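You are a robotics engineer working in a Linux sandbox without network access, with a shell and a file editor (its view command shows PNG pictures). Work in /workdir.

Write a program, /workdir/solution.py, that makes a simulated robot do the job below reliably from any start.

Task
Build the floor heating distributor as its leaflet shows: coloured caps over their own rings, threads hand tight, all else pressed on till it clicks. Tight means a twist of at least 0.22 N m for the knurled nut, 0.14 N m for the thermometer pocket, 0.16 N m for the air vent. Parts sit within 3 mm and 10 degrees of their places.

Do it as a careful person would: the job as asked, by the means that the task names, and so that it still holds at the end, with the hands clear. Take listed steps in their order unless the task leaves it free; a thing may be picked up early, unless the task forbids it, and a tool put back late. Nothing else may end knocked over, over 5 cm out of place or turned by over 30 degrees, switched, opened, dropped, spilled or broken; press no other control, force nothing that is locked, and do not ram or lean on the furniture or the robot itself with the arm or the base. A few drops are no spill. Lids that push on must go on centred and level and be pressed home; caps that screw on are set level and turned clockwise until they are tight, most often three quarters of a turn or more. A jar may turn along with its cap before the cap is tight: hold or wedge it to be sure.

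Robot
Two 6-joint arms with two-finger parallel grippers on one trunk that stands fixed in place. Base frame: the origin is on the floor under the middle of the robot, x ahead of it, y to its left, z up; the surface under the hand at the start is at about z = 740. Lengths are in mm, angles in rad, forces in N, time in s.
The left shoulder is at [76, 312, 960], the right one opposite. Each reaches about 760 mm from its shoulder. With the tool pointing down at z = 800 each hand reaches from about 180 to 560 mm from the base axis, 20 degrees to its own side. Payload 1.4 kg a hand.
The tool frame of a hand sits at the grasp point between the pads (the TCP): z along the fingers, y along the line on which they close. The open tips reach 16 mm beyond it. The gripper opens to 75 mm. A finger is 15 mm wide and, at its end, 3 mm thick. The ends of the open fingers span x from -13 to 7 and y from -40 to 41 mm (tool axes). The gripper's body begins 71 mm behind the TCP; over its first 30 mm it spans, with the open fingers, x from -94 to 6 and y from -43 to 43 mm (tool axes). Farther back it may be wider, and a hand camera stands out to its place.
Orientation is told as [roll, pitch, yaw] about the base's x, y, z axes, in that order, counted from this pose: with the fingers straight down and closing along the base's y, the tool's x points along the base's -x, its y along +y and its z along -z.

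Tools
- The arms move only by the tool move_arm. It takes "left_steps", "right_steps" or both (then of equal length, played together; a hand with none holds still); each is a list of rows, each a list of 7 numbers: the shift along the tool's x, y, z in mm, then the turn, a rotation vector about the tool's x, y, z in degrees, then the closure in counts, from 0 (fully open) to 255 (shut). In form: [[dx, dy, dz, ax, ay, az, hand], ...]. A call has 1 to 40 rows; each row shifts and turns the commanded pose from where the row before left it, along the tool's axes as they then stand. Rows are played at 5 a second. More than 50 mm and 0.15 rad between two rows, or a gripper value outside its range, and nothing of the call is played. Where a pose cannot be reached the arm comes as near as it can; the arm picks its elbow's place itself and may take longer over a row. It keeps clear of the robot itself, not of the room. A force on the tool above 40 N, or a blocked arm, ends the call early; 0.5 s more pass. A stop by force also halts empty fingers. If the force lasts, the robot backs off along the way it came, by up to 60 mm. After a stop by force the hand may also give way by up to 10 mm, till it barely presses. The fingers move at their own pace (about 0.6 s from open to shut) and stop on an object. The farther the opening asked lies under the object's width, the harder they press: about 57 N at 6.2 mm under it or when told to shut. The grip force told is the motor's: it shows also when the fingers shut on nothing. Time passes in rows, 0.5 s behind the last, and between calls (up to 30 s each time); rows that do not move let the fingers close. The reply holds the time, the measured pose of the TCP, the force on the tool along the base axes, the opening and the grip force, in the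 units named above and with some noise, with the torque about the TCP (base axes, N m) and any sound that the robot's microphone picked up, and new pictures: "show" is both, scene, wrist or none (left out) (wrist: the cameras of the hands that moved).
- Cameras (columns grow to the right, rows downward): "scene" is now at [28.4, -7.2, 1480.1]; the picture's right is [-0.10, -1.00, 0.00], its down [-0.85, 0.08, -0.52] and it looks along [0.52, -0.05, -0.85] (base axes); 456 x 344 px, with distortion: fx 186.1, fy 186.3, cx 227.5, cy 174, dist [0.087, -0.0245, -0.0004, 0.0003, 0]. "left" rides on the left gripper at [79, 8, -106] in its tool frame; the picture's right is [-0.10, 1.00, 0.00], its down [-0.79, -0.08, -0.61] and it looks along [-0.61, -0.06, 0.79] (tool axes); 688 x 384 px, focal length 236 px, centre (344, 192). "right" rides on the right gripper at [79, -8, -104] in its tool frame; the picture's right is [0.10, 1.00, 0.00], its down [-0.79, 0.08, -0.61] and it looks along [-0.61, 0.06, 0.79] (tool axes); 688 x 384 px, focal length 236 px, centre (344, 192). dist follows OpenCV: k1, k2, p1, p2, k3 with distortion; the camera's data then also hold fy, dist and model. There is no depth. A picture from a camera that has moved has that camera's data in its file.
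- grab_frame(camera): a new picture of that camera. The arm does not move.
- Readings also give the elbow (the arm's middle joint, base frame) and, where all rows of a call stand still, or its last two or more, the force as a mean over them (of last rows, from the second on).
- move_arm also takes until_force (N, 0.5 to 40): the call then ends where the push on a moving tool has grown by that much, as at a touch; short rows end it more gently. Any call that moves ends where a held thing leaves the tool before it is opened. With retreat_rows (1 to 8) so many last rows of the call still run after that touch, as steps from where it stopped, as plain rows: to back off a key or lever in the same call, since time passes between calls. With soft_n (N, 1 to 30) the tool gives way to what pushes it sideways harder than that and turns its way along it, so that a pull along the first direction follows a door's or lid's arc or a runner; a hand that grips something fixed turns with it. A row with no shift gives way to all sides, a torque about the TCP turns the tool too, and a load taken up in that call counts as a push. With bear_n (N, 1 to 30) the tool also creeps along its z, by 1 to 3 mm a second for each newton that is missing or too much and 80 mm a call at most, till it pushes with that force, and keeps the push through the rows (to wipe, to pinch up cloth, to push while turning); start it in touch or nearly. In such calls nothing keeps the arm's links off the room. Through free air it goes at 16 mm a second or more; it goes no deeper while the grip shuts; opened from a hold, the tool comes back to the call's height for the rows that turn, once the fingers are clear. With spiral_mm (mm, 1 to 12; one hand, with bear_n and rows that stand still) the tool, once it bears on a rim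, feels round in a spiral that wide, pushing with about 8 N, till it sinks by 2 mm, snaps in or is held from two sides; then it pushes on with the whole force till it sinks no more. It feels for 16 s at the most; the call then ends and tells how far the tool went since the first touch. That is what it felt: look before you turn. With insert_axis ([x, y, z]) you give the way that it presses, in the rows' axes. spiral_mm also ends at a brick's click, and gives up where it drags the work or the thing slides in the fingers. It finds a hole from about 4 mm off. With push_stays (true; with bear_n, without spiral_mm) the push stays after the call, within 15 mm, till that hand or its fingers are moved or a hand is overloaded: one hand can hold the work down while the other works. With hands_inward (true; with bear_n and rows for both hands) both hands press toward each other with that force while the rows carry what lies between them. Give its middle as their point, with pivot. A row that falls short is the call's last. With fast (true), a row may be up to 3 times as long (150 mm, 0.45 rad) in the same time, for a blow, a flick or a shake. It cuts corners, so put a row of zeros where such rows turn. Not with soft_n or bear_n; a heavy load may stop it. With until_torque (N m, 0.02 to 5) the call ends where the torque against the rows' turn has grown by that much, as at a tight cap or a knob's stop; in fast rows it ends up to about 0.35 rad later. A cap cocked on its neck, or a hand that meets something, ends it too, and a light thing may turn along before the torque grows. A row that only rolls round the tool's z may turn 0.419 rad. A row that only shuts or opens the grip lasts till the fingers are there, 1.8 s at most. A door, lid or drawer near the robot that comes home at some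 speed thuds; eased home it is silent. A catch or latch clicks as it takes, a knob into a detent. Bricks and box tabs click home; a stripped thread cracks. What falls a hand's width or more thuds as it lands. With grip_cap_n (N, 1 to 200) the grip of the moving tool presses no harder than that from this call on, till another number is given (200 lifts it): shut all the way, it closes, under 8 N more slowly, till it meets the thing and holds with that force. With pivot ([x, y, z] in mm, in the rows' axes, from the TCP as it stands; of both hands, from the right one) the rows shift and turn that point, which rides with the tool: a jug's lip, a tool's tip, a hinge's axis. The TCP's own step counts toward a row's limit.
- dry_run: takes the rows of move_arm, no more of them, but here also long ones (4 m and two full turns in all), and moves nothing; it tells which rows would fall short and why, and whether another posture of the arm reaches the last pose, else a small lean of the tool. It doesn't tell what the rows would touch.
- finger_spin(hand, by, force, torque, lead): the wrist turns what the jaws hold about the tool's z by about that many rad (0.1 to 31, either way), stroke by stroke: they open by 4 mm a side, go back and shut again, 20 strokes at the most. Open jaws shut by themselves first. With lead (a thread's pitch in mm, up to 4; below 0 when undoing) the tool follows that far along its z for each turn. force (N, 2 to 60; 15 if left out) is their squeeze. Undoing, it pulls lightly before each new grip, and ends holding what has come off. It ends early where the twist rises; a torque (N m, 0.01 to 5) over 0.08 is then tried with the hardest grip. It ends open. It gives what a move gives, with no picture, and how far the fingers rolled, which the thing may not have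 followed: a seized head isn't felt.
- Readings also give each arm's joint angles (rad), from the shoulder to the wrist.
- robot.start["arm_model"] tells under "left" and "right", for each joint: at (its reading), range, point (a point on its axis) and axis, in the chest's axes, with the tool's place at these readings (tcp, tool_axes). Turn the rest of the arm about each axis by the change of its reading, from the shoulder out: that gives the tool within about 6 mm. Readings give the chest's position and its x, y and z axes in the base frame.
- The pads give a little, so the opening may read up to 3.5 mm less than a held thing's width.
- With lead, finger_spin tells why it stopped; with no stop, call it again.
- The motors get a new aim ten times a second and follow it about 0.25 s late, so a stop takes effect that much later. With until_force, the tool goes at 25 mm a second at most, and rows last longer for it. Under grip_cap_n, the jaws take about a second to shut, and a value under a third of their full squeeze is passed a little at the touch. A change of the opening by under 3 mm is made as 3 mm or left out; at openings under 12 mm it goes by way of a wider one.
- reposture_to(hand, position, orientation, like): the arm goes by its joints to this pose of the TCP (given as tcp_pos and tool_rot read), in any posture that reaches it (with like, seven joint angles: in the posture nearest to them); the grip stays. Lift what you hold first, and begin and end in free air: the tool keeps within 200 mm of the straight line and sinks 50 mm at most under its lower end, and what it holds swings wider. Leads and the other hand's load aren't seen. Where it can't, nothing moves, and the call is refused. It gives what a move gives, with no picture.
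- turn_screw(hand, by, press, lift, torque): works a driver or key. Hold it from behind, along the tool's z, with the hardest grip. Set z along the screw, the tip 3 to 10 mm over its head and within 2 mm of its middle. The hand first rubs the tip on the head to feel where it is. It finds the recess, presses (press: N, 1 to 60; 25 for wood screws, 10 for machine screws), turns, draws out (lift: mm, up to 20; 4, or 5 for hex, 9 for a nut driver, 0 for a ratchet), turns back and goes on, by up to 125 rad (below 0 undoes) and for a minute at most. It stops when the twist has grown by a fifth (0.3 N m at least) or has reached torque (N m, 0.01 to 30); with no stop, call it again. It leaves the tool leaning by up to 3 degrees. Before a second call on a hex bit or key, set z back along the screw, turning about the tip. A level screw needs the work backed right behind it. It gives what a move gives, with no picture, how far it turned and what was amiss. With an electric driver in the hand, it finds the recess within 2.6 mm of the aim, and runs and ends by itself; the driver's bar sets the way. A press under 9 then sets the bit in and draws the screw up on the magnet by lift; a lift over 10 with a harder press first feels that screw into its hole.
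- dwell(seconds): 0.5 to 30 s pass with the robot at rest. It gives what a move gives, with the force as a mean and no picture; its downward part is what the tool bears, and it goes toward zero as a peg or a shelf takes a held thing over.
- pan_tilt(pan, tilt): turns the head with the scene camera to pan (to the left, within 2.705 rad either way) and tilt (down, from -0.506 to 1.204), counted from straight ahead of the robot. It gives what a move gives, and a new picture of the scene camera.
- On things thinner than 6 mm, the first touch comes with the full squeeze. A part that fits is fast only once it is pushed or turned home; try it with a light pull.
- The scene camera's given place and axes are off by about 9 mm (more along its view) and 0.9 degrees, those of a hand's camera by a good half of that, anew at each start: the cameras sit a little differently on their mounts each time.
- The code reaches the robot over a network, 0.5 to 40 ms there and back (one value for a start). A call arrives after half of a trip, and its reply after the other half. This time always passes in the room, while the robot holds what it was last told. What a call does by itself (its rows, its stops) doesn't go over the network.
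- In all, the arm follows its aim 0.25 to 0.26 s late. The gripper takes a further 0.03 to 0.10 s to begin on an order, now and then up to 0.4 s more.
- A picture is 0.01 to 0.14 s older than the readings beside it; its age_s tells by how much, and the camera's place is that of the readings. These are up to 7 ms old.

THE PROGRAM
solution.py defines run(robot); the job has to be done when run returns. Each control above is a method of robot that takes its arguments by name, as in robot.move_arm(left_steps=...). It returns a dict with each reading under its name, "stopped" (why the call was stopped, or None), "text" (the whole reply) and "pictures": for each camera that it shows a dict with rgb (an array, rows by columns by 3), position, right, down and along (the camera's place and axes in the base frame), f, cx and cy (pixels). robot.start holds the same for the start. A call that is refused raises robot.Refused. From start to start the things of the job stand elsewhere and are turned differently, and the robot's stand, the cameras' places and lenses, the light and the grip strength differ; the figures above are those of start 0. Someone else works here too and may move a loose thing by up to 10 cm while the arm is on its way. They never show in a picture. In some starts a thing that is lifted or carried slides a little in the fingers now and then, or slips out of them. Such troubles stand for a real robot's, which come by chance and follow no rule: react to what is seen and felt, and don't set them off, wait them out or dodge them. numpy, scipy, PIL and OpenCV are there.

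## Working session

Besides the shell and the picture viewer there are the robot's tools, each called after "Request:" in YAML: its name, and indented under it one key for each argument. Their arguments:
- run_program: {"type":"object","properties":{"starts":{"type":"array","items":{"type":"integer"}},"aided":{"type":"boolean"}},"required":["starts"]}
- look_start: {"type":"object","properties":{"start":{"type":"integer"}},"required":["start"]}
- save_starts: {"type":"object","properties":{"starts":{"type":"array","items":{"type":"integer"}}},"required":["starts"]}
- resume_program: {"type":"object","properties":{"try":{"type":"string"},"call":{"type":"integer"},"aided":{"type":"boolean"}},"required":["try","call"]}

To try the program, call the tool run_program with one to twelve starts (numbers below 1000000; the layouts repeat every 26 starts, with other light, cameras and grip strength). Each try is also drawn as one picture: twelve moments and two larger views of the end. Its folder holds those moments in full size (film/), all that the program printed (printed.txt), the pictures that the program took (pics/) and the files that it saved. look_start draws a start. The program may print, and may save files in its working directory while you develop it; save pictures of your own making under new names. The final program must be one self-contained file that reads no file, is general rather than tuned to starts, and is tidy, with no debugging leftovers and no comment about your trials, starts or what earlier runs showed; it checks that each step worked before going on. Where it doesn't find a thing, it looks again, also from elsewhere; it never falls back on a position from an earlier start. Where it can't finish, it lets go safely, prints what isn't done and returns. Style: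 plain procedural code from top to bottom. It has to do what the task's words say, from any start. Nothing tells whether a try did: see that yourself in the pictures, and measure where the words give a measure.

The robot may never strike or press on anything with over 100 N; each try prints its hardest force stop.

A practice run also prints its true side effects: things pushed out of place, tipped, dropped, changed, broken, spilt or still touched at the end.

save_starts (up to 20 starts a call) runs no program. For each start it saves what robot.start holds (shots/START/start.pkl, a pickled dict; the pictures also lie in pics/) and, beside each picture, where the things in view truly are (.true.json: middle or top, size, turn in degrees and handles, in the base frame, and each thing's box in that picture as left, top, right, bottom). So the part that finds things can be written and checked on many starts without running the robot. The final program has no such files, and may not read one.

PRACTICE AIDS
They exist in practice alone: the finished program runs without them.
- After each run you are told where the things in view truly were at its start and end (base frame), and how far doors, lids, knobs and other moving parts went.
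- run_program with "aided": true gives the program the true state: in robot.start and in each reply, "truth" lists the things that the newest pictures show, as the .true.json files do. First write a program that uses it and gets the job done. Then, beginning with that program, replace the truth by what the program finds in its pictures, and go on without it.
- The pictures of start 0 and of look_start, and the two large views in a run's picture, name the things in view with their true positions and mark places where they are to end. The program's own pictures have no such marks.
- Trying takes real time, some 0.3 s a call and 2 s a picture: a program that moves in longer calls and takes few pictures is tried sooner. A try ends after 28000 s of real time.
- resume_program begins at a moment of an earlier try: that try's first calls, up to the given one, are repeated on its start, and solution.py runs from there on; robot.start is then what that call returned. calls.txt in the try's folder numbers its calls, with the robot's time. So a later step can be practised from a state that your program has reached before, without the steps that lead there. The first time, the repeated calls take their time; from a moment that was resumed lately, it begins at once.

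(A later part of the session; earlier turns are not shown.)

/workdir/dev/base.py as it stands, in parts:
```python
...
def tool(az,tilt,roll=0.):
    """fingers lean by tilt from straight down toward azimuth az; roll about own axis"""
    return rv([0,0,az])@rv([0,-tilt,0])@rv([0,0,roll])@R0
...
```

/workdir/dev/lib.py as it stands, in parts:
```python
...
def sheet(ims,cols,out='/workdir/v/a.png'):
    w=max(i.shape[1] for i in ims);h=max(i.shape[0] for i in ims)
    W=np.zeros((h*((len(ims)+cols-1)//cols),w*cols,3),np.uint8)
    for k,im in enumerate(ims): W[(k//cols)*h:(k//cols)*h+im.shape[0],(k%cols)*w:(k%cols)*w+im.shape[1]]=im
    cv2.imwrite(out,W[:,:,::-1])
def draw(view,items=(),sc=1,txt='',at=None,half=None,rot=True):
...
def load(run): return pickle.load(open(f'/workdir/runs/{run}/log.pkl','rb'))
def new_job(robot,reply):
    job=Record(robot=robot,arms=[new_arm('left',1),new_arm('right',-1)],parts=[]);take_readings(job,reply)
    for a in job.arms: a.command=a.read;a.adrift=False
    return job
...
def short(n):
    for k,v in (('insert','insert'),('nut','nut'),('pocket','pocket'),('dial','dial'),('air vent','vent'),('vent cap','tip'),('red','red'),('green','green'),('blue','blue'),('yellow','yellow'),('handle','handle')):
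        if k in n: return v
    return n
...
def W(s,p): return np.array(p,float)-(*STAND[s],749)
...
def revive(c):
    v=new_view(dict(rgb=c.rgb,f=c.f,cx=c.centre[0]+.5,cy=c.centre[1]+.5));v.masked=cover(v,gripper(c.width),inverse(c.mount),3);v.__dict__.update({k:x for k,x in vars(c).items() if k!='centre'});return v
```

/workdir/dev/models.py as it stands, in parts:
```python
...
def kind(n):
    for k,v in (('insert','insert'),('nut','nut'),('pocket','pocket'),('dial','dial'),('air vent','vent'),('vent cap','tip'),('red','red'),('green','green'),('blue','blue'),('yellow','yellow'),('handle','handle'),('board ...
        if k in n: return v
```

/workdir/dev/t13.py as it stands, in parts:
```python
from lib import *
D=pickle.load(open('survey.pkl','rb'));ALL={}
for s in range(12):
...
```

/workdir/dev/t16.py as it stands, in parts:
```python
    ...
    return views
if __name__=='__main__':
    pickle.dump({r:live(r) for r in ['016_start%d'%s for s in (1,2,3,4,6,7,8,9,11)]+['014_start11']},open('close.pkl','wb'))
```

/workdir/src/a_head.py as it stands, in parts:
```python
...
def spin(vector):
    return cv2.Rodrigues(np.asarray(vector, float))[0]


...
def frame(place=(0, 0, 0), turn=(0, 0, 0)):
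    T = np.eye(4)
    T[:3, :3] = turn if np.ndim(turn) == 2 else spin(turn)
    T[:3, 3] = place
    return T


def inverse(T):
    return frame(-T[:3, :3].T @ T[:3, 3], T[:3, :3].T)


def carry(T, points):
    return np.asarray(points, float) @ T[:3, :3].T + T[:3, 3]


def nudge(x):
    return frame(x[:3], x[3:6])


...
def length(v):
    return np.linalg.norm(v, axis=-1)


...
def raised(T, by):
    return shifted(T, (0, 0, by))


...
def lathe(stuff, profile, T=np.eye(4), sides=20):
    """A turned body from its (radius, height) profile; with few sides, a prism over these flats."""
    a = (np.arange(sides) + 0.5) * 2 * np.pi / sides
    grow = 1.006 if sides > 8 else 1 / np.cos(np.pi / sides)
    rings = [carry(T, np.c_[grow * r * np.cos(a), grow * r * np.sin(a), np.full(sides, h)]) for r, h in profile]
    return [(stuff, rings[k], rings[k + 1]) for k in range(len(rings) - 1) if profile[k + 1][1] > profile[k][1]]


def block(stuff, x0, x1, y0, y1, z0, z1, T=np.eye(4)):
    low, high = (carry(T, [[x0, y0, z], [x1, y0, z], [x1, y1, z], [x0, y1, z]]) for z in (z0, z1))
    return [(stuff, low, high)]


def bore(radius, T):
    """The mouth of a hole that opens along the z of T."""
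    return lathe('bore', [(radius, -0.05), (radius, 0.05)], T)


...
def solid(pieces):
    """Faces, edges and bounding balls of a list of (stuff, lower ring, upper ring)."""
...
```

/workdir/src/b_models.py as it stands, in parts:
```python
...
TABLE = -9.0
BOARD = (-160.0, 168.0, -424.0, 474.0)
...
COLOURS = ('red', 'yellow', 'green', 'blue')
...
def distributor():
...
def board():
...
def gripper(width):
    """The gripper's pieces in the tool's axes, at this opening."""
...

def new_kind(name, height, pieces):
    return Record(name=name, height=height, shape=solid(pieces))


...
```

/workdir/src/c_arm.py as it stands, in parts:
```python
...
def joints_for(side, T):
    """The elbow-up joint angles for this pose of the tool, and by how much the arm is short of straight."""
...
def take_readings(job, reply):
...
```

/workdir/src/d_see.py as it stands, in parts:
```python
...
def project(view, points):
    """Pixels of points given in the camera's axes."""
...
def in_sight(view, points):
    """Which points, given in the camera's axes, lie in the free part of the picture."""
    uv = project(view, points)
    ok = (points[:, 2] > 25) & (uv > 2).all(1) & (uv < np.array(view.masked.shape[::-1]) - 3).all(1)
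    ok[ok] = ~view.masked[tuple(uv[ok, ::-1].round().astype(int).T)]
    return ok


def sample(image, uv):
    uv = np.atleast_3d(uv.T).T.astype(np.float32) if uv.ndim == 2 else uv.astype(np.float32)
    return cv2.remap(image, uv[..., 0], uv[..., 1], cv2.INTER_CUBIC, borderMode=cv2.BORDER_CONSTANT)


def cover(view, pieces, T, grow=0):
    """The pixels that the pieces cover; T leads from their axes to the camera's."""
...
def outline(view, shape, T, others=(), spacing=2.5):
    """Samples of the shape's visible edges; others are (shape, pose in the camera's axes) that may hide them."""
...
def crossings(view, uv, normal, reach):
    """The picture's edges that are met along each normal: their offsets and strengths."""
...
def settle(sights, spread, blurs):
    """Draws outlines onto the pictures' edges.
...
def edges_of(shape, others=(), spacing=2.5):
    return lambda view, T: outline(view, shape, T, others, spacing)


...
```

View /workdir/v/a.png

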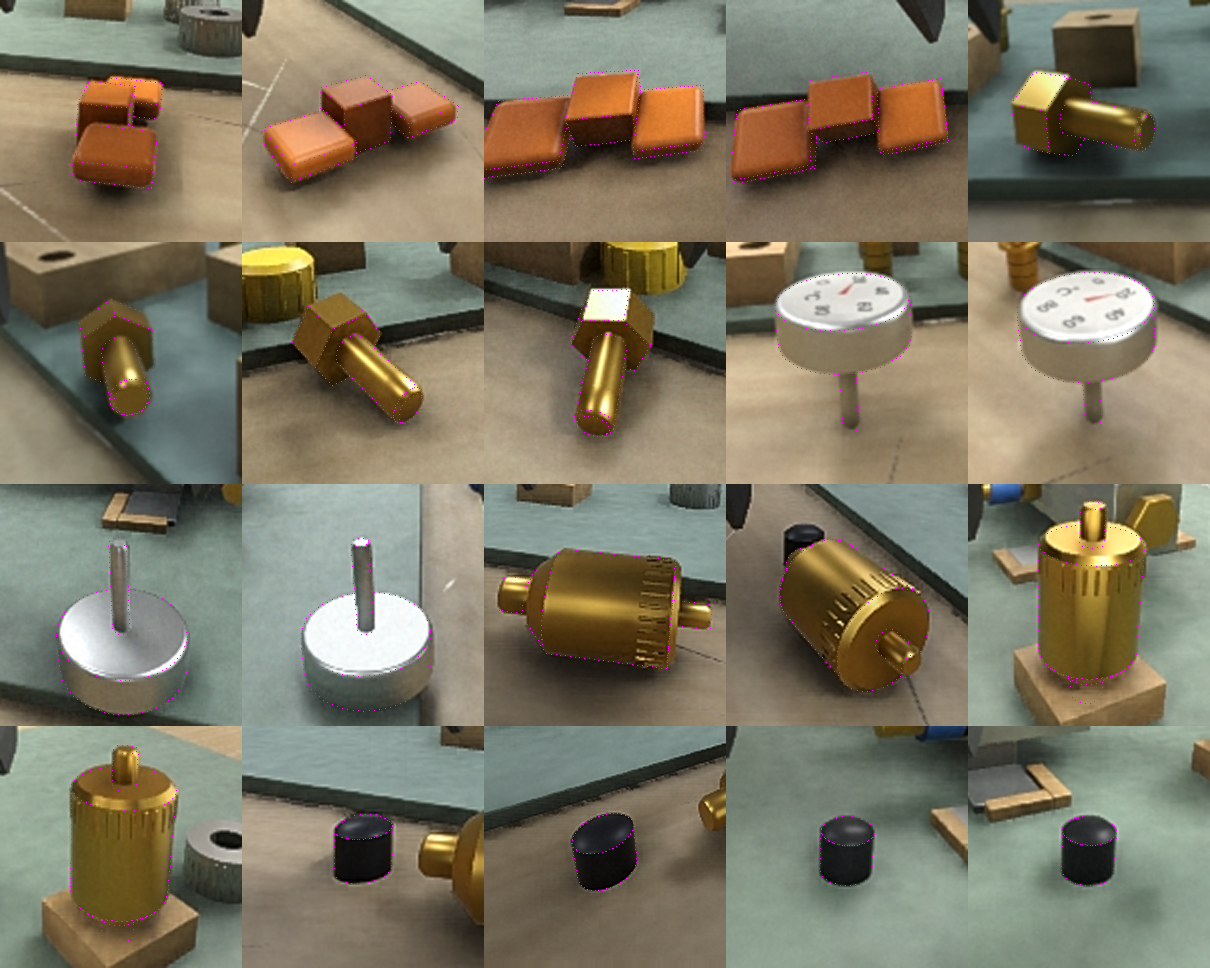

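```bash
cd /workdir; python3 - <<'E'
s=open('src/b_models.py').read()
i=s.index('def new_kind')
s=s[:i]+'''def new_kind(name, pieces, rests):
    """rests: the tilts of its axis, in degrees, in which it can lie still."""
    corners = np.vstack([np.vstack(piece[1:]) for piece in pieces])
    return Record(name=name, shape=solid(pieces), stuff=pieces[0][0], corners=corners, height=round(corners[:, 2].max()),
                  round=name not in ('pocket', 'handle'), rests=rests)


FLIPPED = frame(turn=np.pi * EX)
KINDS = {kind.name: kind for kind in [
    new_kind('insert', lathe('brass', [(6.6, 0), (7.3, 1.2), (7.3, 24), (11.3, 24), (11.3, 27), (6.6, 27), (6.6, 45.8)])
             + lathe('steel', [(3.8, 45.8), (3.8, 60)]), (0, 81, 103)),
    new_kind('nut', lathe('steel', [(17, 0), (17, 18)]) + bore(7.3, frame((0, 0, 18))) + bore(12.4, FLIPPED), (0, 90, 180)),
    *[new_kind(colour, lathe(colour, [(18, 0), (18, 19.8), (14.6, 23)]) + bore(4.2, FLIPPED), (0, 90, 180)) for colour in COLOURS],
    new_kind('pocket', lathe('brass', [(4.8, 0), (5.6, 1.2), (5.6, 28)]) + lathe('brass', [(11.65, 28), (11.65, 42)], sides=6)
             + bore(3.2, frame((0, 0, 42))), (0, 75, 90, 180)),
    new_kind('dial', lathe('steel', [(2.7, 0), (2.7, 31), (20.7, 31), (20.7, 43.7)]), (0, 60, 90, 180)),
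    new_kind('vent', lathe('brass', [(5.25, 0), (5.25, 9), (7.2, 9), (15.8, 17.7), (15.8, 53.7), (3.65, 53.7), (3.65, 66)]), (0, 90)),
    new_kind('tip', lathe('black', [(8.3, 0), (8.3, 14), (5.75, 16)]) + bore(4, FLIPPED), (0, 90, 180)),
    new_kind('handle', block('orange', -8.8, 8.8, -8.8, 8.8, 0, 15.5) + block('orange', -2.9, 2.9, 9.4, 29.7, 3.8, 24)
             + block('orange', -2.9, 2.9, -29.7, -9.4, 3.8, 24) + lathe('bore', [(4.1, -0.05), (4.1, 0.05)], FLIPPED, 4),
             (0, 90, 123, 180)),
]}


def ground(points):
    """The height of the board or the table under the points."""
    x, y = points[..., 0], points[..., 1]
    return np.where((x > BOARD[0]) & (x < BOARD[1]) & (y > BOARD[2]) & (y < BOARD[3]), 0.0, TABLE)


def middle(kind, pose):
    return carry(pose, (0, 0, kind.height / 2))


def resting(kind, place, yaw, tilt):
    """The pose of a part that rests with its middle over the place and its top tilted toward the yaw."""
    T = frame((place[0], place[1], 0), spin(yaw * EZ) @ spin(tilt * EY)) @ frame((0, 0, -kind.height / 2))
    corners = carry(T, kind.corners)
    return raised(T, (ground(corners) - corners[:, 2]).max())
'''
open('src/b_models.py','w').write(s)
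E
cat > dev/t19.py <<'E'
from lib import *
def sviews(s):
    out=[]
    for c in D[s][0]:
        c.f=c.focal[0];c.width=75;out.append(revive(c))
    return out
D=pickle.load(open('survey.pkl','rb'));ALL=pickle.load(open('all.pkl','rb'))
def score(shape,P,views,blur=.8):
    t=n=0
    for v in views:
        o=outline(v,shape,inverse(v.camera)@P,spacing=1.5)
        if len(o.uv)>5: off,st=crossings(v,o.uv,o.normal,3);t+=(st*np.exp(-.5*(off/blur)**2)).max(1).sum();n+=len(st)
    return t/max(n,1)
if __name__=='__main__':
  GT={}
  for s in range(12):
    V=sviews(s);GT[s]=[];line=''
    for t in ALL[s]:
        n=short(t['name'])
        if n not in KINDS: continue
        K=KINDS[n];c=W(s,t['centre']);vs=sorted([v for v in V if in_sight(v,carry(inverse(v.camera),[c]))[0]],key=lambda v:length(v.camera[:3,3]-c))[:4]
        cand=[frame(c,spin(a*DEG*EZ)@spin(t['tilt']*DEG*EY))@frame((0,0,-K.height/2)) for a in (np.arange(0,360,10) if 3<t['tilt']<177 else [0])]
        P=max(cand,key=lambda P:score(K.shape,P,vs,1.));x,fit,_=settle([(v,inverse(v.camera)@P,np.eye(4),edges_of(K.shape,spacing=1.5)) for v in vs],[1,1,1,.05,.05,.1],(1.5,1,.8));P=P@nudge(x)
        GT[s].append((n,P));line+=f' {n}{len(vs)} {fit:.2f}/{length(middle(K,P)-c):.1f}' if fit<.3 or length(middle(K,P)-c)>1.5 else ''
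    print(s,line,flush=True)
  pickle.dump(GT,open('gt.pkl','wb'))
E
cd dev; OMP_NUM_THREADS=1 python3 t19.py; cat > t20.py <<'E'
from t19 import *
ims=[]
for s in range(12):
    V=sviews(s);ims.append(cv2.resize(V[(3,12,1,16)[s%4]].rgb[::-1,::-1],None,fx=.6,fy=.6,interpolation=cv2.INTER_AREA))
sheet(ims,3)
E
python3 t20.py
```

```text
0  insert4 0.33/1.9
1  insert4 0.29/1.5 insert4 0.32/3.5 insert4 0.26/1.4 yellow4 0.50/1.9 pocket4 0.25/1.6
2  yellow4 0.54/1.6 blue4 0.46/1.7 pocket4 0.22/0.5 vent4 0.27/1.7 insert4 0.35/2.9
3  insert4 0.34/3.2 insert4 0.33/3.3 yellow4 0.51/2.6 pocket4 0.29/1.1 vent4 0.24/1.7
4  insert4 0.26/0.8 insert4 0.22/0.5 insert4 0.27/0.5 insert4 0.25/1.2 yellow4 0.49/1.5 pocket4 0.26/0.6
5  insert4 0.26/2.6 insert4 0.30/0.8 pocket4 0.28/1.5 dial4 0.40/1.9 vent4 0.29/0.4
6  pocket4 0.24/0.7
7  insert4 0.29/4.3 insert4 0.28/1.4 insert4 0.27/2.0 yellow4 0.42/1.9 blue4 0.41/1.8 pocket4 0.29/0.8 vent4 0.37/1.9 tip4 0.38/1.5
8  insert4 0.29/1.5 insert4 0.25/0.7 pocket4 0.29/1.4
9  insert4 0.26/2.2 insert4 0.36/1.5 nut4 0.59/1.7
10  insert4 0.29/1.3 red4 0.53/1.7 pocket4 0.21/1.0 vent4 0.27/0.7
11  insert4 0.26/0.9 insert4 0.30/0.8 vent4 0.28/0.8
```

View /workdir/v/a.png

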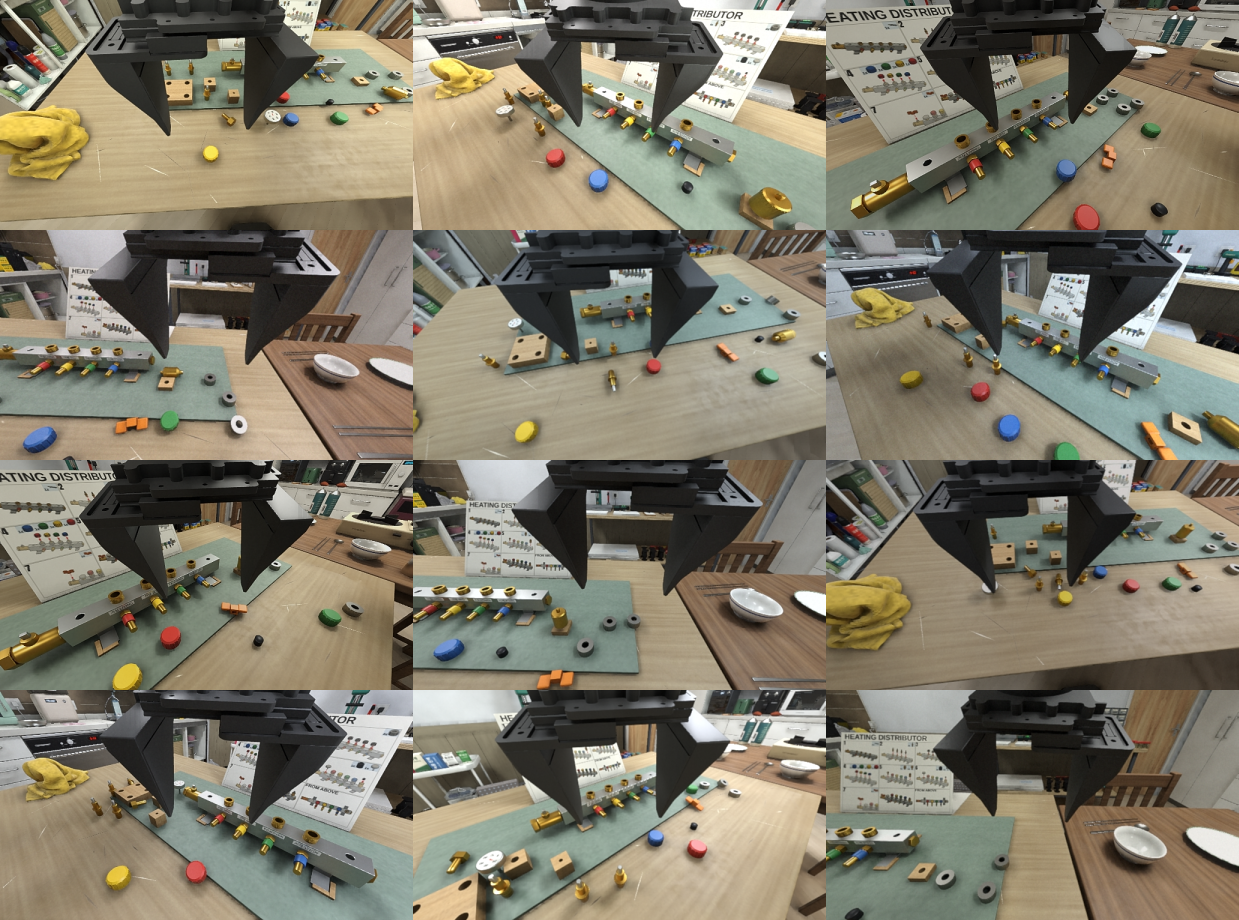

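```bash
cd /workdir/dev; cat > t21.py <<'E'
from t19 import *
GT=pickle.load(open('gt.pkl','rb'));data={};mos=[]
def hit(v,z):
    u,w=np.meshgrid(np.arange(688),np.arange(384));d=np.stack([(u-v.centre[0])/v.f,(w-v.centre[1])/v.f,np.ones(u.shape)],-1)@v.camera[:3,:3].T
    t=(z-v.camera[2,3])/np.minimum(d[...,2],-1e-3);return v.camera[:3,3]+d*t[...,None]
er=lambda m,k=3: cv2.erode(m.astype(np.uint8),np.ones((k,k),np.uint8))>0
for s in range(12):
    V=sviews(s);tops=[]
    for v in V:
        Ci=inverse(v.camera);fix=cover(v,distributor()+board()[1:],Ci,2);P=hit(v,0);any_=np.zeros_like(fix);M=[]
        for n,T in GT[s]:
            K=KINDS[n];m=cover(v,[p for p in K.shape.pieces if p[0]==K.stuff],Ci@T);any_|=cover(v,K.shape.pieces,Ci@T,2);M.append((n if K.stuff=='steel' else K.stuff,er(m)&~v.masked&~fix))
        free=~fix&~any_&~v.masked;B=er(ground(P)==0,7)&free&(P[...,0]<120);P=hit(v,-9);T_=er((ground(P)<0)&(P[...,0]>-370)&(P[...,0]<100)&(P[...,1]>-440)&(P[...,1]<500),9)&free
        lg=np.log(cv2.GaussianBlur(v.rgb.astype(np.float32),(0,0),.6)+8);ref=np.median(lg[B],0) if B.sum()>300 else None
        if ref is None: print('no board',s);continue
        wood=er(cover(v,board()[1:],Ci),5)&~any_&~v.masked
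        for n,m in M+[('board',B),('table',T_),('wood',wood)]:
            x=lg[m]-ref;data.setdefault(n,[]).append(x[np.random.permutation(len(x))[:60]])
        data.setdefault('ref',[]).append(ref[None])
        if s in(0,4,7,11):
            x,y=np.meshgrid(np.arange(200,-520,-3.),np.arange(950,-800,-3.),indexing='ij');Q=carry(Ci,np.stack([x,y,0*x-9],-1));ok=in_sight(v,Q.reshape(-1,3)).reshape(x.shape);im=sample(v.rgb,project(v,Q)).astype(np.float32);im[~ok]=np.nan;tops.append(im)
    if tops:
        im=np.nan_to_num(np.nanmedian(tops,0)).astype(np.uint8)
        for x in range(-500,200,100): im[(200-x)//3,::4]=(255,0,0) if x else (0,0,255)
        for y in range(-700,950,100): im[::4,(950-y)//3]=(255,0,0) if y else (0,0,255)
        mos.append(im)
data={k:np.vstack(x) for k,x in data.items()};pickle.dump(data,open('col.pkl','wb'))
cols=dict(board=(90,130,110),table=(200,170,130),wood=(150,90,40),brass=(200,150,0),nut=(60,60,60),dial=(180,180,255),black=(0,0,0),red=(255,0,0),yellow=(230,230,0),green=(0,200,0),blue=(0,0,255),orange=(255,100,0))
A=np.full((480,583,3),255,np.uint8);B=A.copy()
for n,c in cols.items():
    x=data[n];x=x[np.random.permutation(len(x))[:1500]];a,b,l=x[:,0]-x[:,1],x[:,1]-x[:,2],x[:,1]
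    print(n,np.percentile(a,[5,50,95]),np.percentile(b,[5,50,95]),np.percentile(l,[5,50,95]))
    for u,w,z in zip(a,b,l): cv2.circle(A,(int(250+u*180),int(350-w*160)),0,c,-1);cv2.circle(B,(int(200+w*160),int(140-z*150)),0,c,-1)
r=data['ref'];print('ref',np.percentile(r[:,0]-r[:,1],[0,50,100]),np.percentile(r[:,1]-r[:,2],[0,50,100]),np.exp(np.percentile(r[:,1],[0,50,100])))
sheet([np.vstack(mos[:2]),np.vstack(mos[2:]),A,B],2)
E
OMP_NUM_THREADS=1 python3 t21.py 2>&1 | grep -v -i -e warn -e nanmed
```

```text
board [-0.02 -0.    0.03] [-0.03 -0.    0.03] [-0.73 -0.    0.16]
table [0.17 0.21 0.24] [0.05 0.11 0.16] [-0.33 -0.    0.2 ]
wood [0.22 0.28 0.35] [0.15 0.24 0.36] [-1.05 -0.26  0.24]
brass [0.16 0.33 0.51] [0.19 0.68 1.12] [-1.12 -0.56  0.19]
nut [-0.01  0.1   0.24] [-0.07  0.    0.18] [-1.08 -0.44  0.4 ]
dial [0.03 0.11 0.22] [-0.1  -0.05  0.16] [-0.63  0.23  0.49]
black [-0.02  0.1   0.23] [-0.13 -0.06  0.13] [-1.94 -1.1  -0.42]
red [0.59 1.   1.26] [-0.07  0.02  0.19] [-1.7  -0.7  -0.11]
yellow [0.11 0.27 0.35] [0.46 0.99 1.38] [-0.76  0.1   0.42]
green [-0.51 -0.36 -0.11] [0.13 0.4  0.56] [-1.07 -0.09  0.26]
blue [-0.39 -0.22 -0.03] [-0.59 -0.48 -0.31] [-1.26 -0.26  0.13]
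orange [0.33 0.51 0.79] [0.21 0.43 0.9 ] [-1.04 -0.08  0.22]
ref [-0.17 -0.11 -0.03] [0.01 0.07 0.16] [117.15 159.57 224.22]
```

View /workdir/v/a.png

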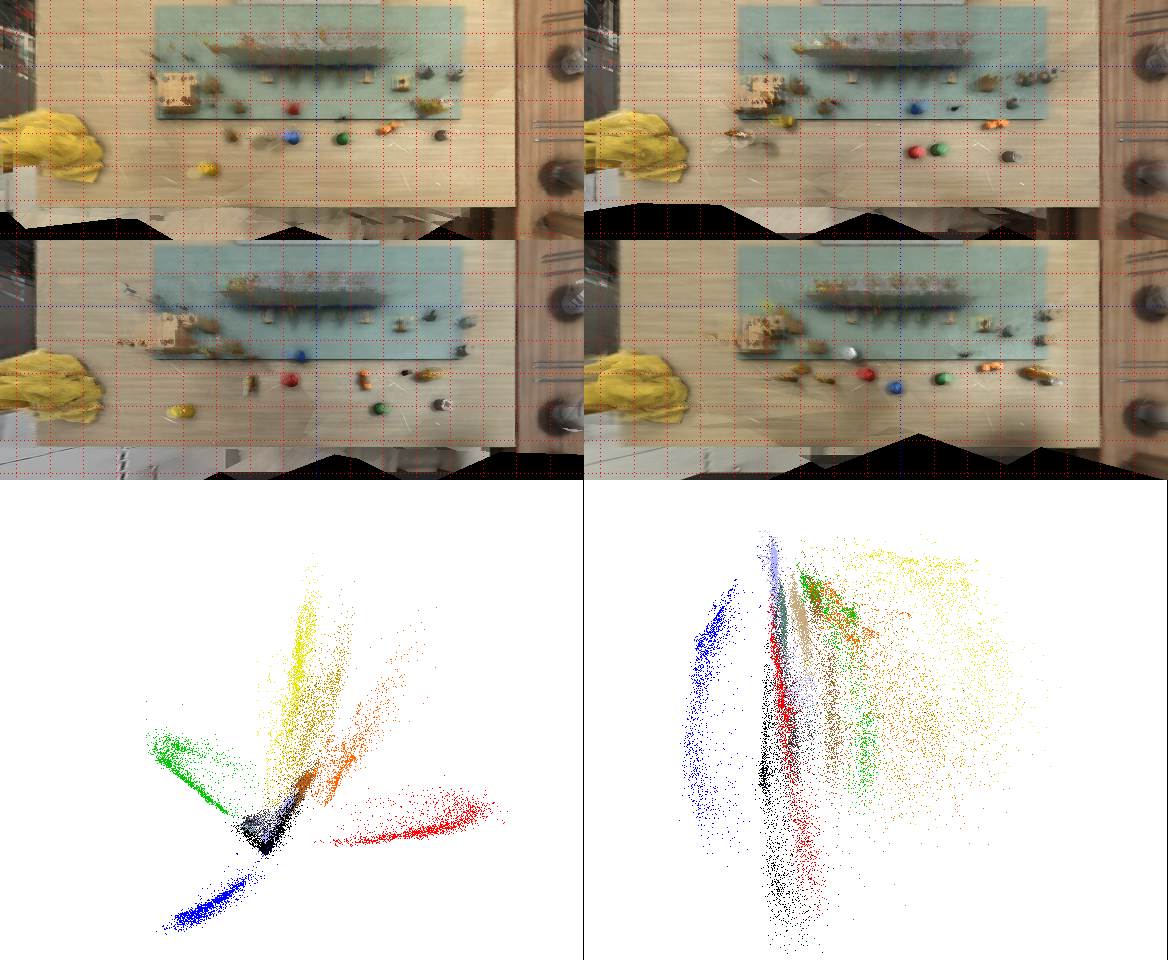

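```bash
cd /workdir/dev; cat > t22.py <<'E'
from lib import *
rows=[]
for s in (1,3,4,2,6,7,8,11):
    start,log,_=load(f'016_start{s}');job=new_job(None,start);cmd={a.name:a.read for a in job.arms}
    for k,(n,kw,r) in enumerate(log):
        if n=='grab_frame': continue
        q0={a.name:a.q for a in job.arms};take_readings(job,r)
        for a in job.arms:
            if a.name+'_steps' in kw:
                R_=kw[a.name+'_steps'];Q=[joints_for(a.side,cmd[a.name])[0]]
                for row in R_: cmd[a.name]=cmd[a.name]@nudge(np.r_[row[:3],np.array(row[3:6])*DEG]);Q.append(joints_for(a.side,cmd[a.name])[0])
                if r['stopped'] or 'out of reach' in r['text']: cmd[a.name]=a.read;continue
                if (s in(1,3,4) or r['time_s']<27) and not any(R_[-1][:6]) and any(R_[0][:6]): rows.append([s,*(Q[-1]-q0[a.name])/DEG,*(Q[-1]-a.q)/DEG,*(Q[-2]-Q[-3])/DEG,*(a.read[:3,3]-cmd[a.name][:3,3])])
R=np.array(rows);print(len(R),R[:,-3:].mean(0),R[:,-3:].std(0))
W_=np.full((500,1200,3),255,np.uint8)
for j in range(6):
  for m,(c,sc) in enumerate(((1,10),(13,3))):
    ox,oy=j*200+100,m*250+125;cv2.line(W_,(ox-95,oy),(ox+95,oy),(200,200,200));cv2.line(W_,(ox,oy-120),(ox,oy+120),(200,200,200));cv2.line(W_,(ox-95,oy-50),(ox+95,oy-50),(230,230,230))
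    for r in R: cv2.circle(W_,(int(ox+95*np.tanh(r[c+j]/sc)),int(oy-100*r[7+j])),1,[(255,0,0),(0,150,0),(0,0,255),(0,0,0)][int(r[0])%4],-1)
sheet([W_],1)
E
python3 t22.py
```

```text
209 [-0.61 -0.16 -0.03] [1.11 0.82 1.43]
```

View /workdir/v/a.png

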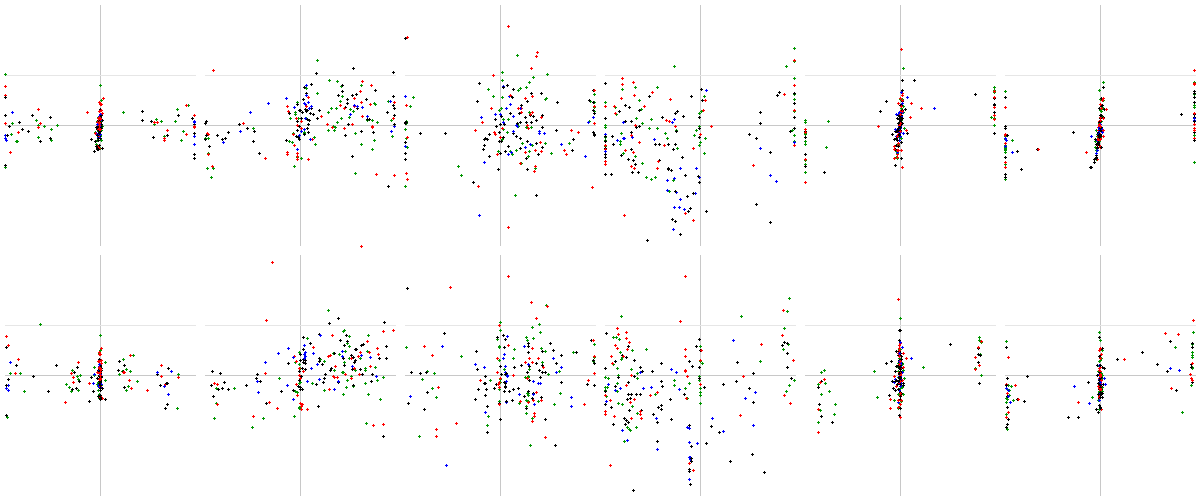

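```bash
cd /workdir/dev; cat > t23.py <<'E'
from lib import *
C=pickle.load(open('close.pkl','rb'));ims=[]
for run,name,ks in (('016_start7','tip',(0,1,3)),('016_start8','tip',(1,3,5)),('016_start6','green',(1,3)),('016_start2','nut',(1,3)),('016_start7','vent',(1,3))):
    L=[]
    for c in C[run]:
        for t in c.truth:
            if short(t['name'])==name and length(W(c.s,t['centre'])-c.tool[:3,3])<25 and c.width<45: L.append((c,t))
    for k in ks:
        if k>=len(L): continue
        c,t=L[k];v=revive(c);K=KINDS[name];P=frame(W(c.s,t['centre'])-K.height/2*EZ);T=inverse(v.camera)@P;v.masked[:]=False
        g=solid(gripper(c.width+1.2));o=outline(v,K.shape,T,[(g,inverse(c.mount))],1.5);m=cover(v,g.pieces,inverse(c.mount)).astype(np.uint8);b=np.argwhere(m-cv2.erode(m,np.ones((3,3),np.uint8)))[::2,::-1]
        v.rgb=(255*(v.rgb/255.)**.7).astype(np.uint8)
        ims.append(draw(v,[(o.uv,(255,0,255)),(b,(0,255,0))],sc=3 if name!='tip' else 4.5,at=project(v,carry(T,(0,0,K.height/2))),half=50 if name!='tip' else 33,txt=f'{run[-2:]} {c.call} w{c.width}'))
sheet(ims,4)
E
python3 t23.py
```

```text
(no output)
```

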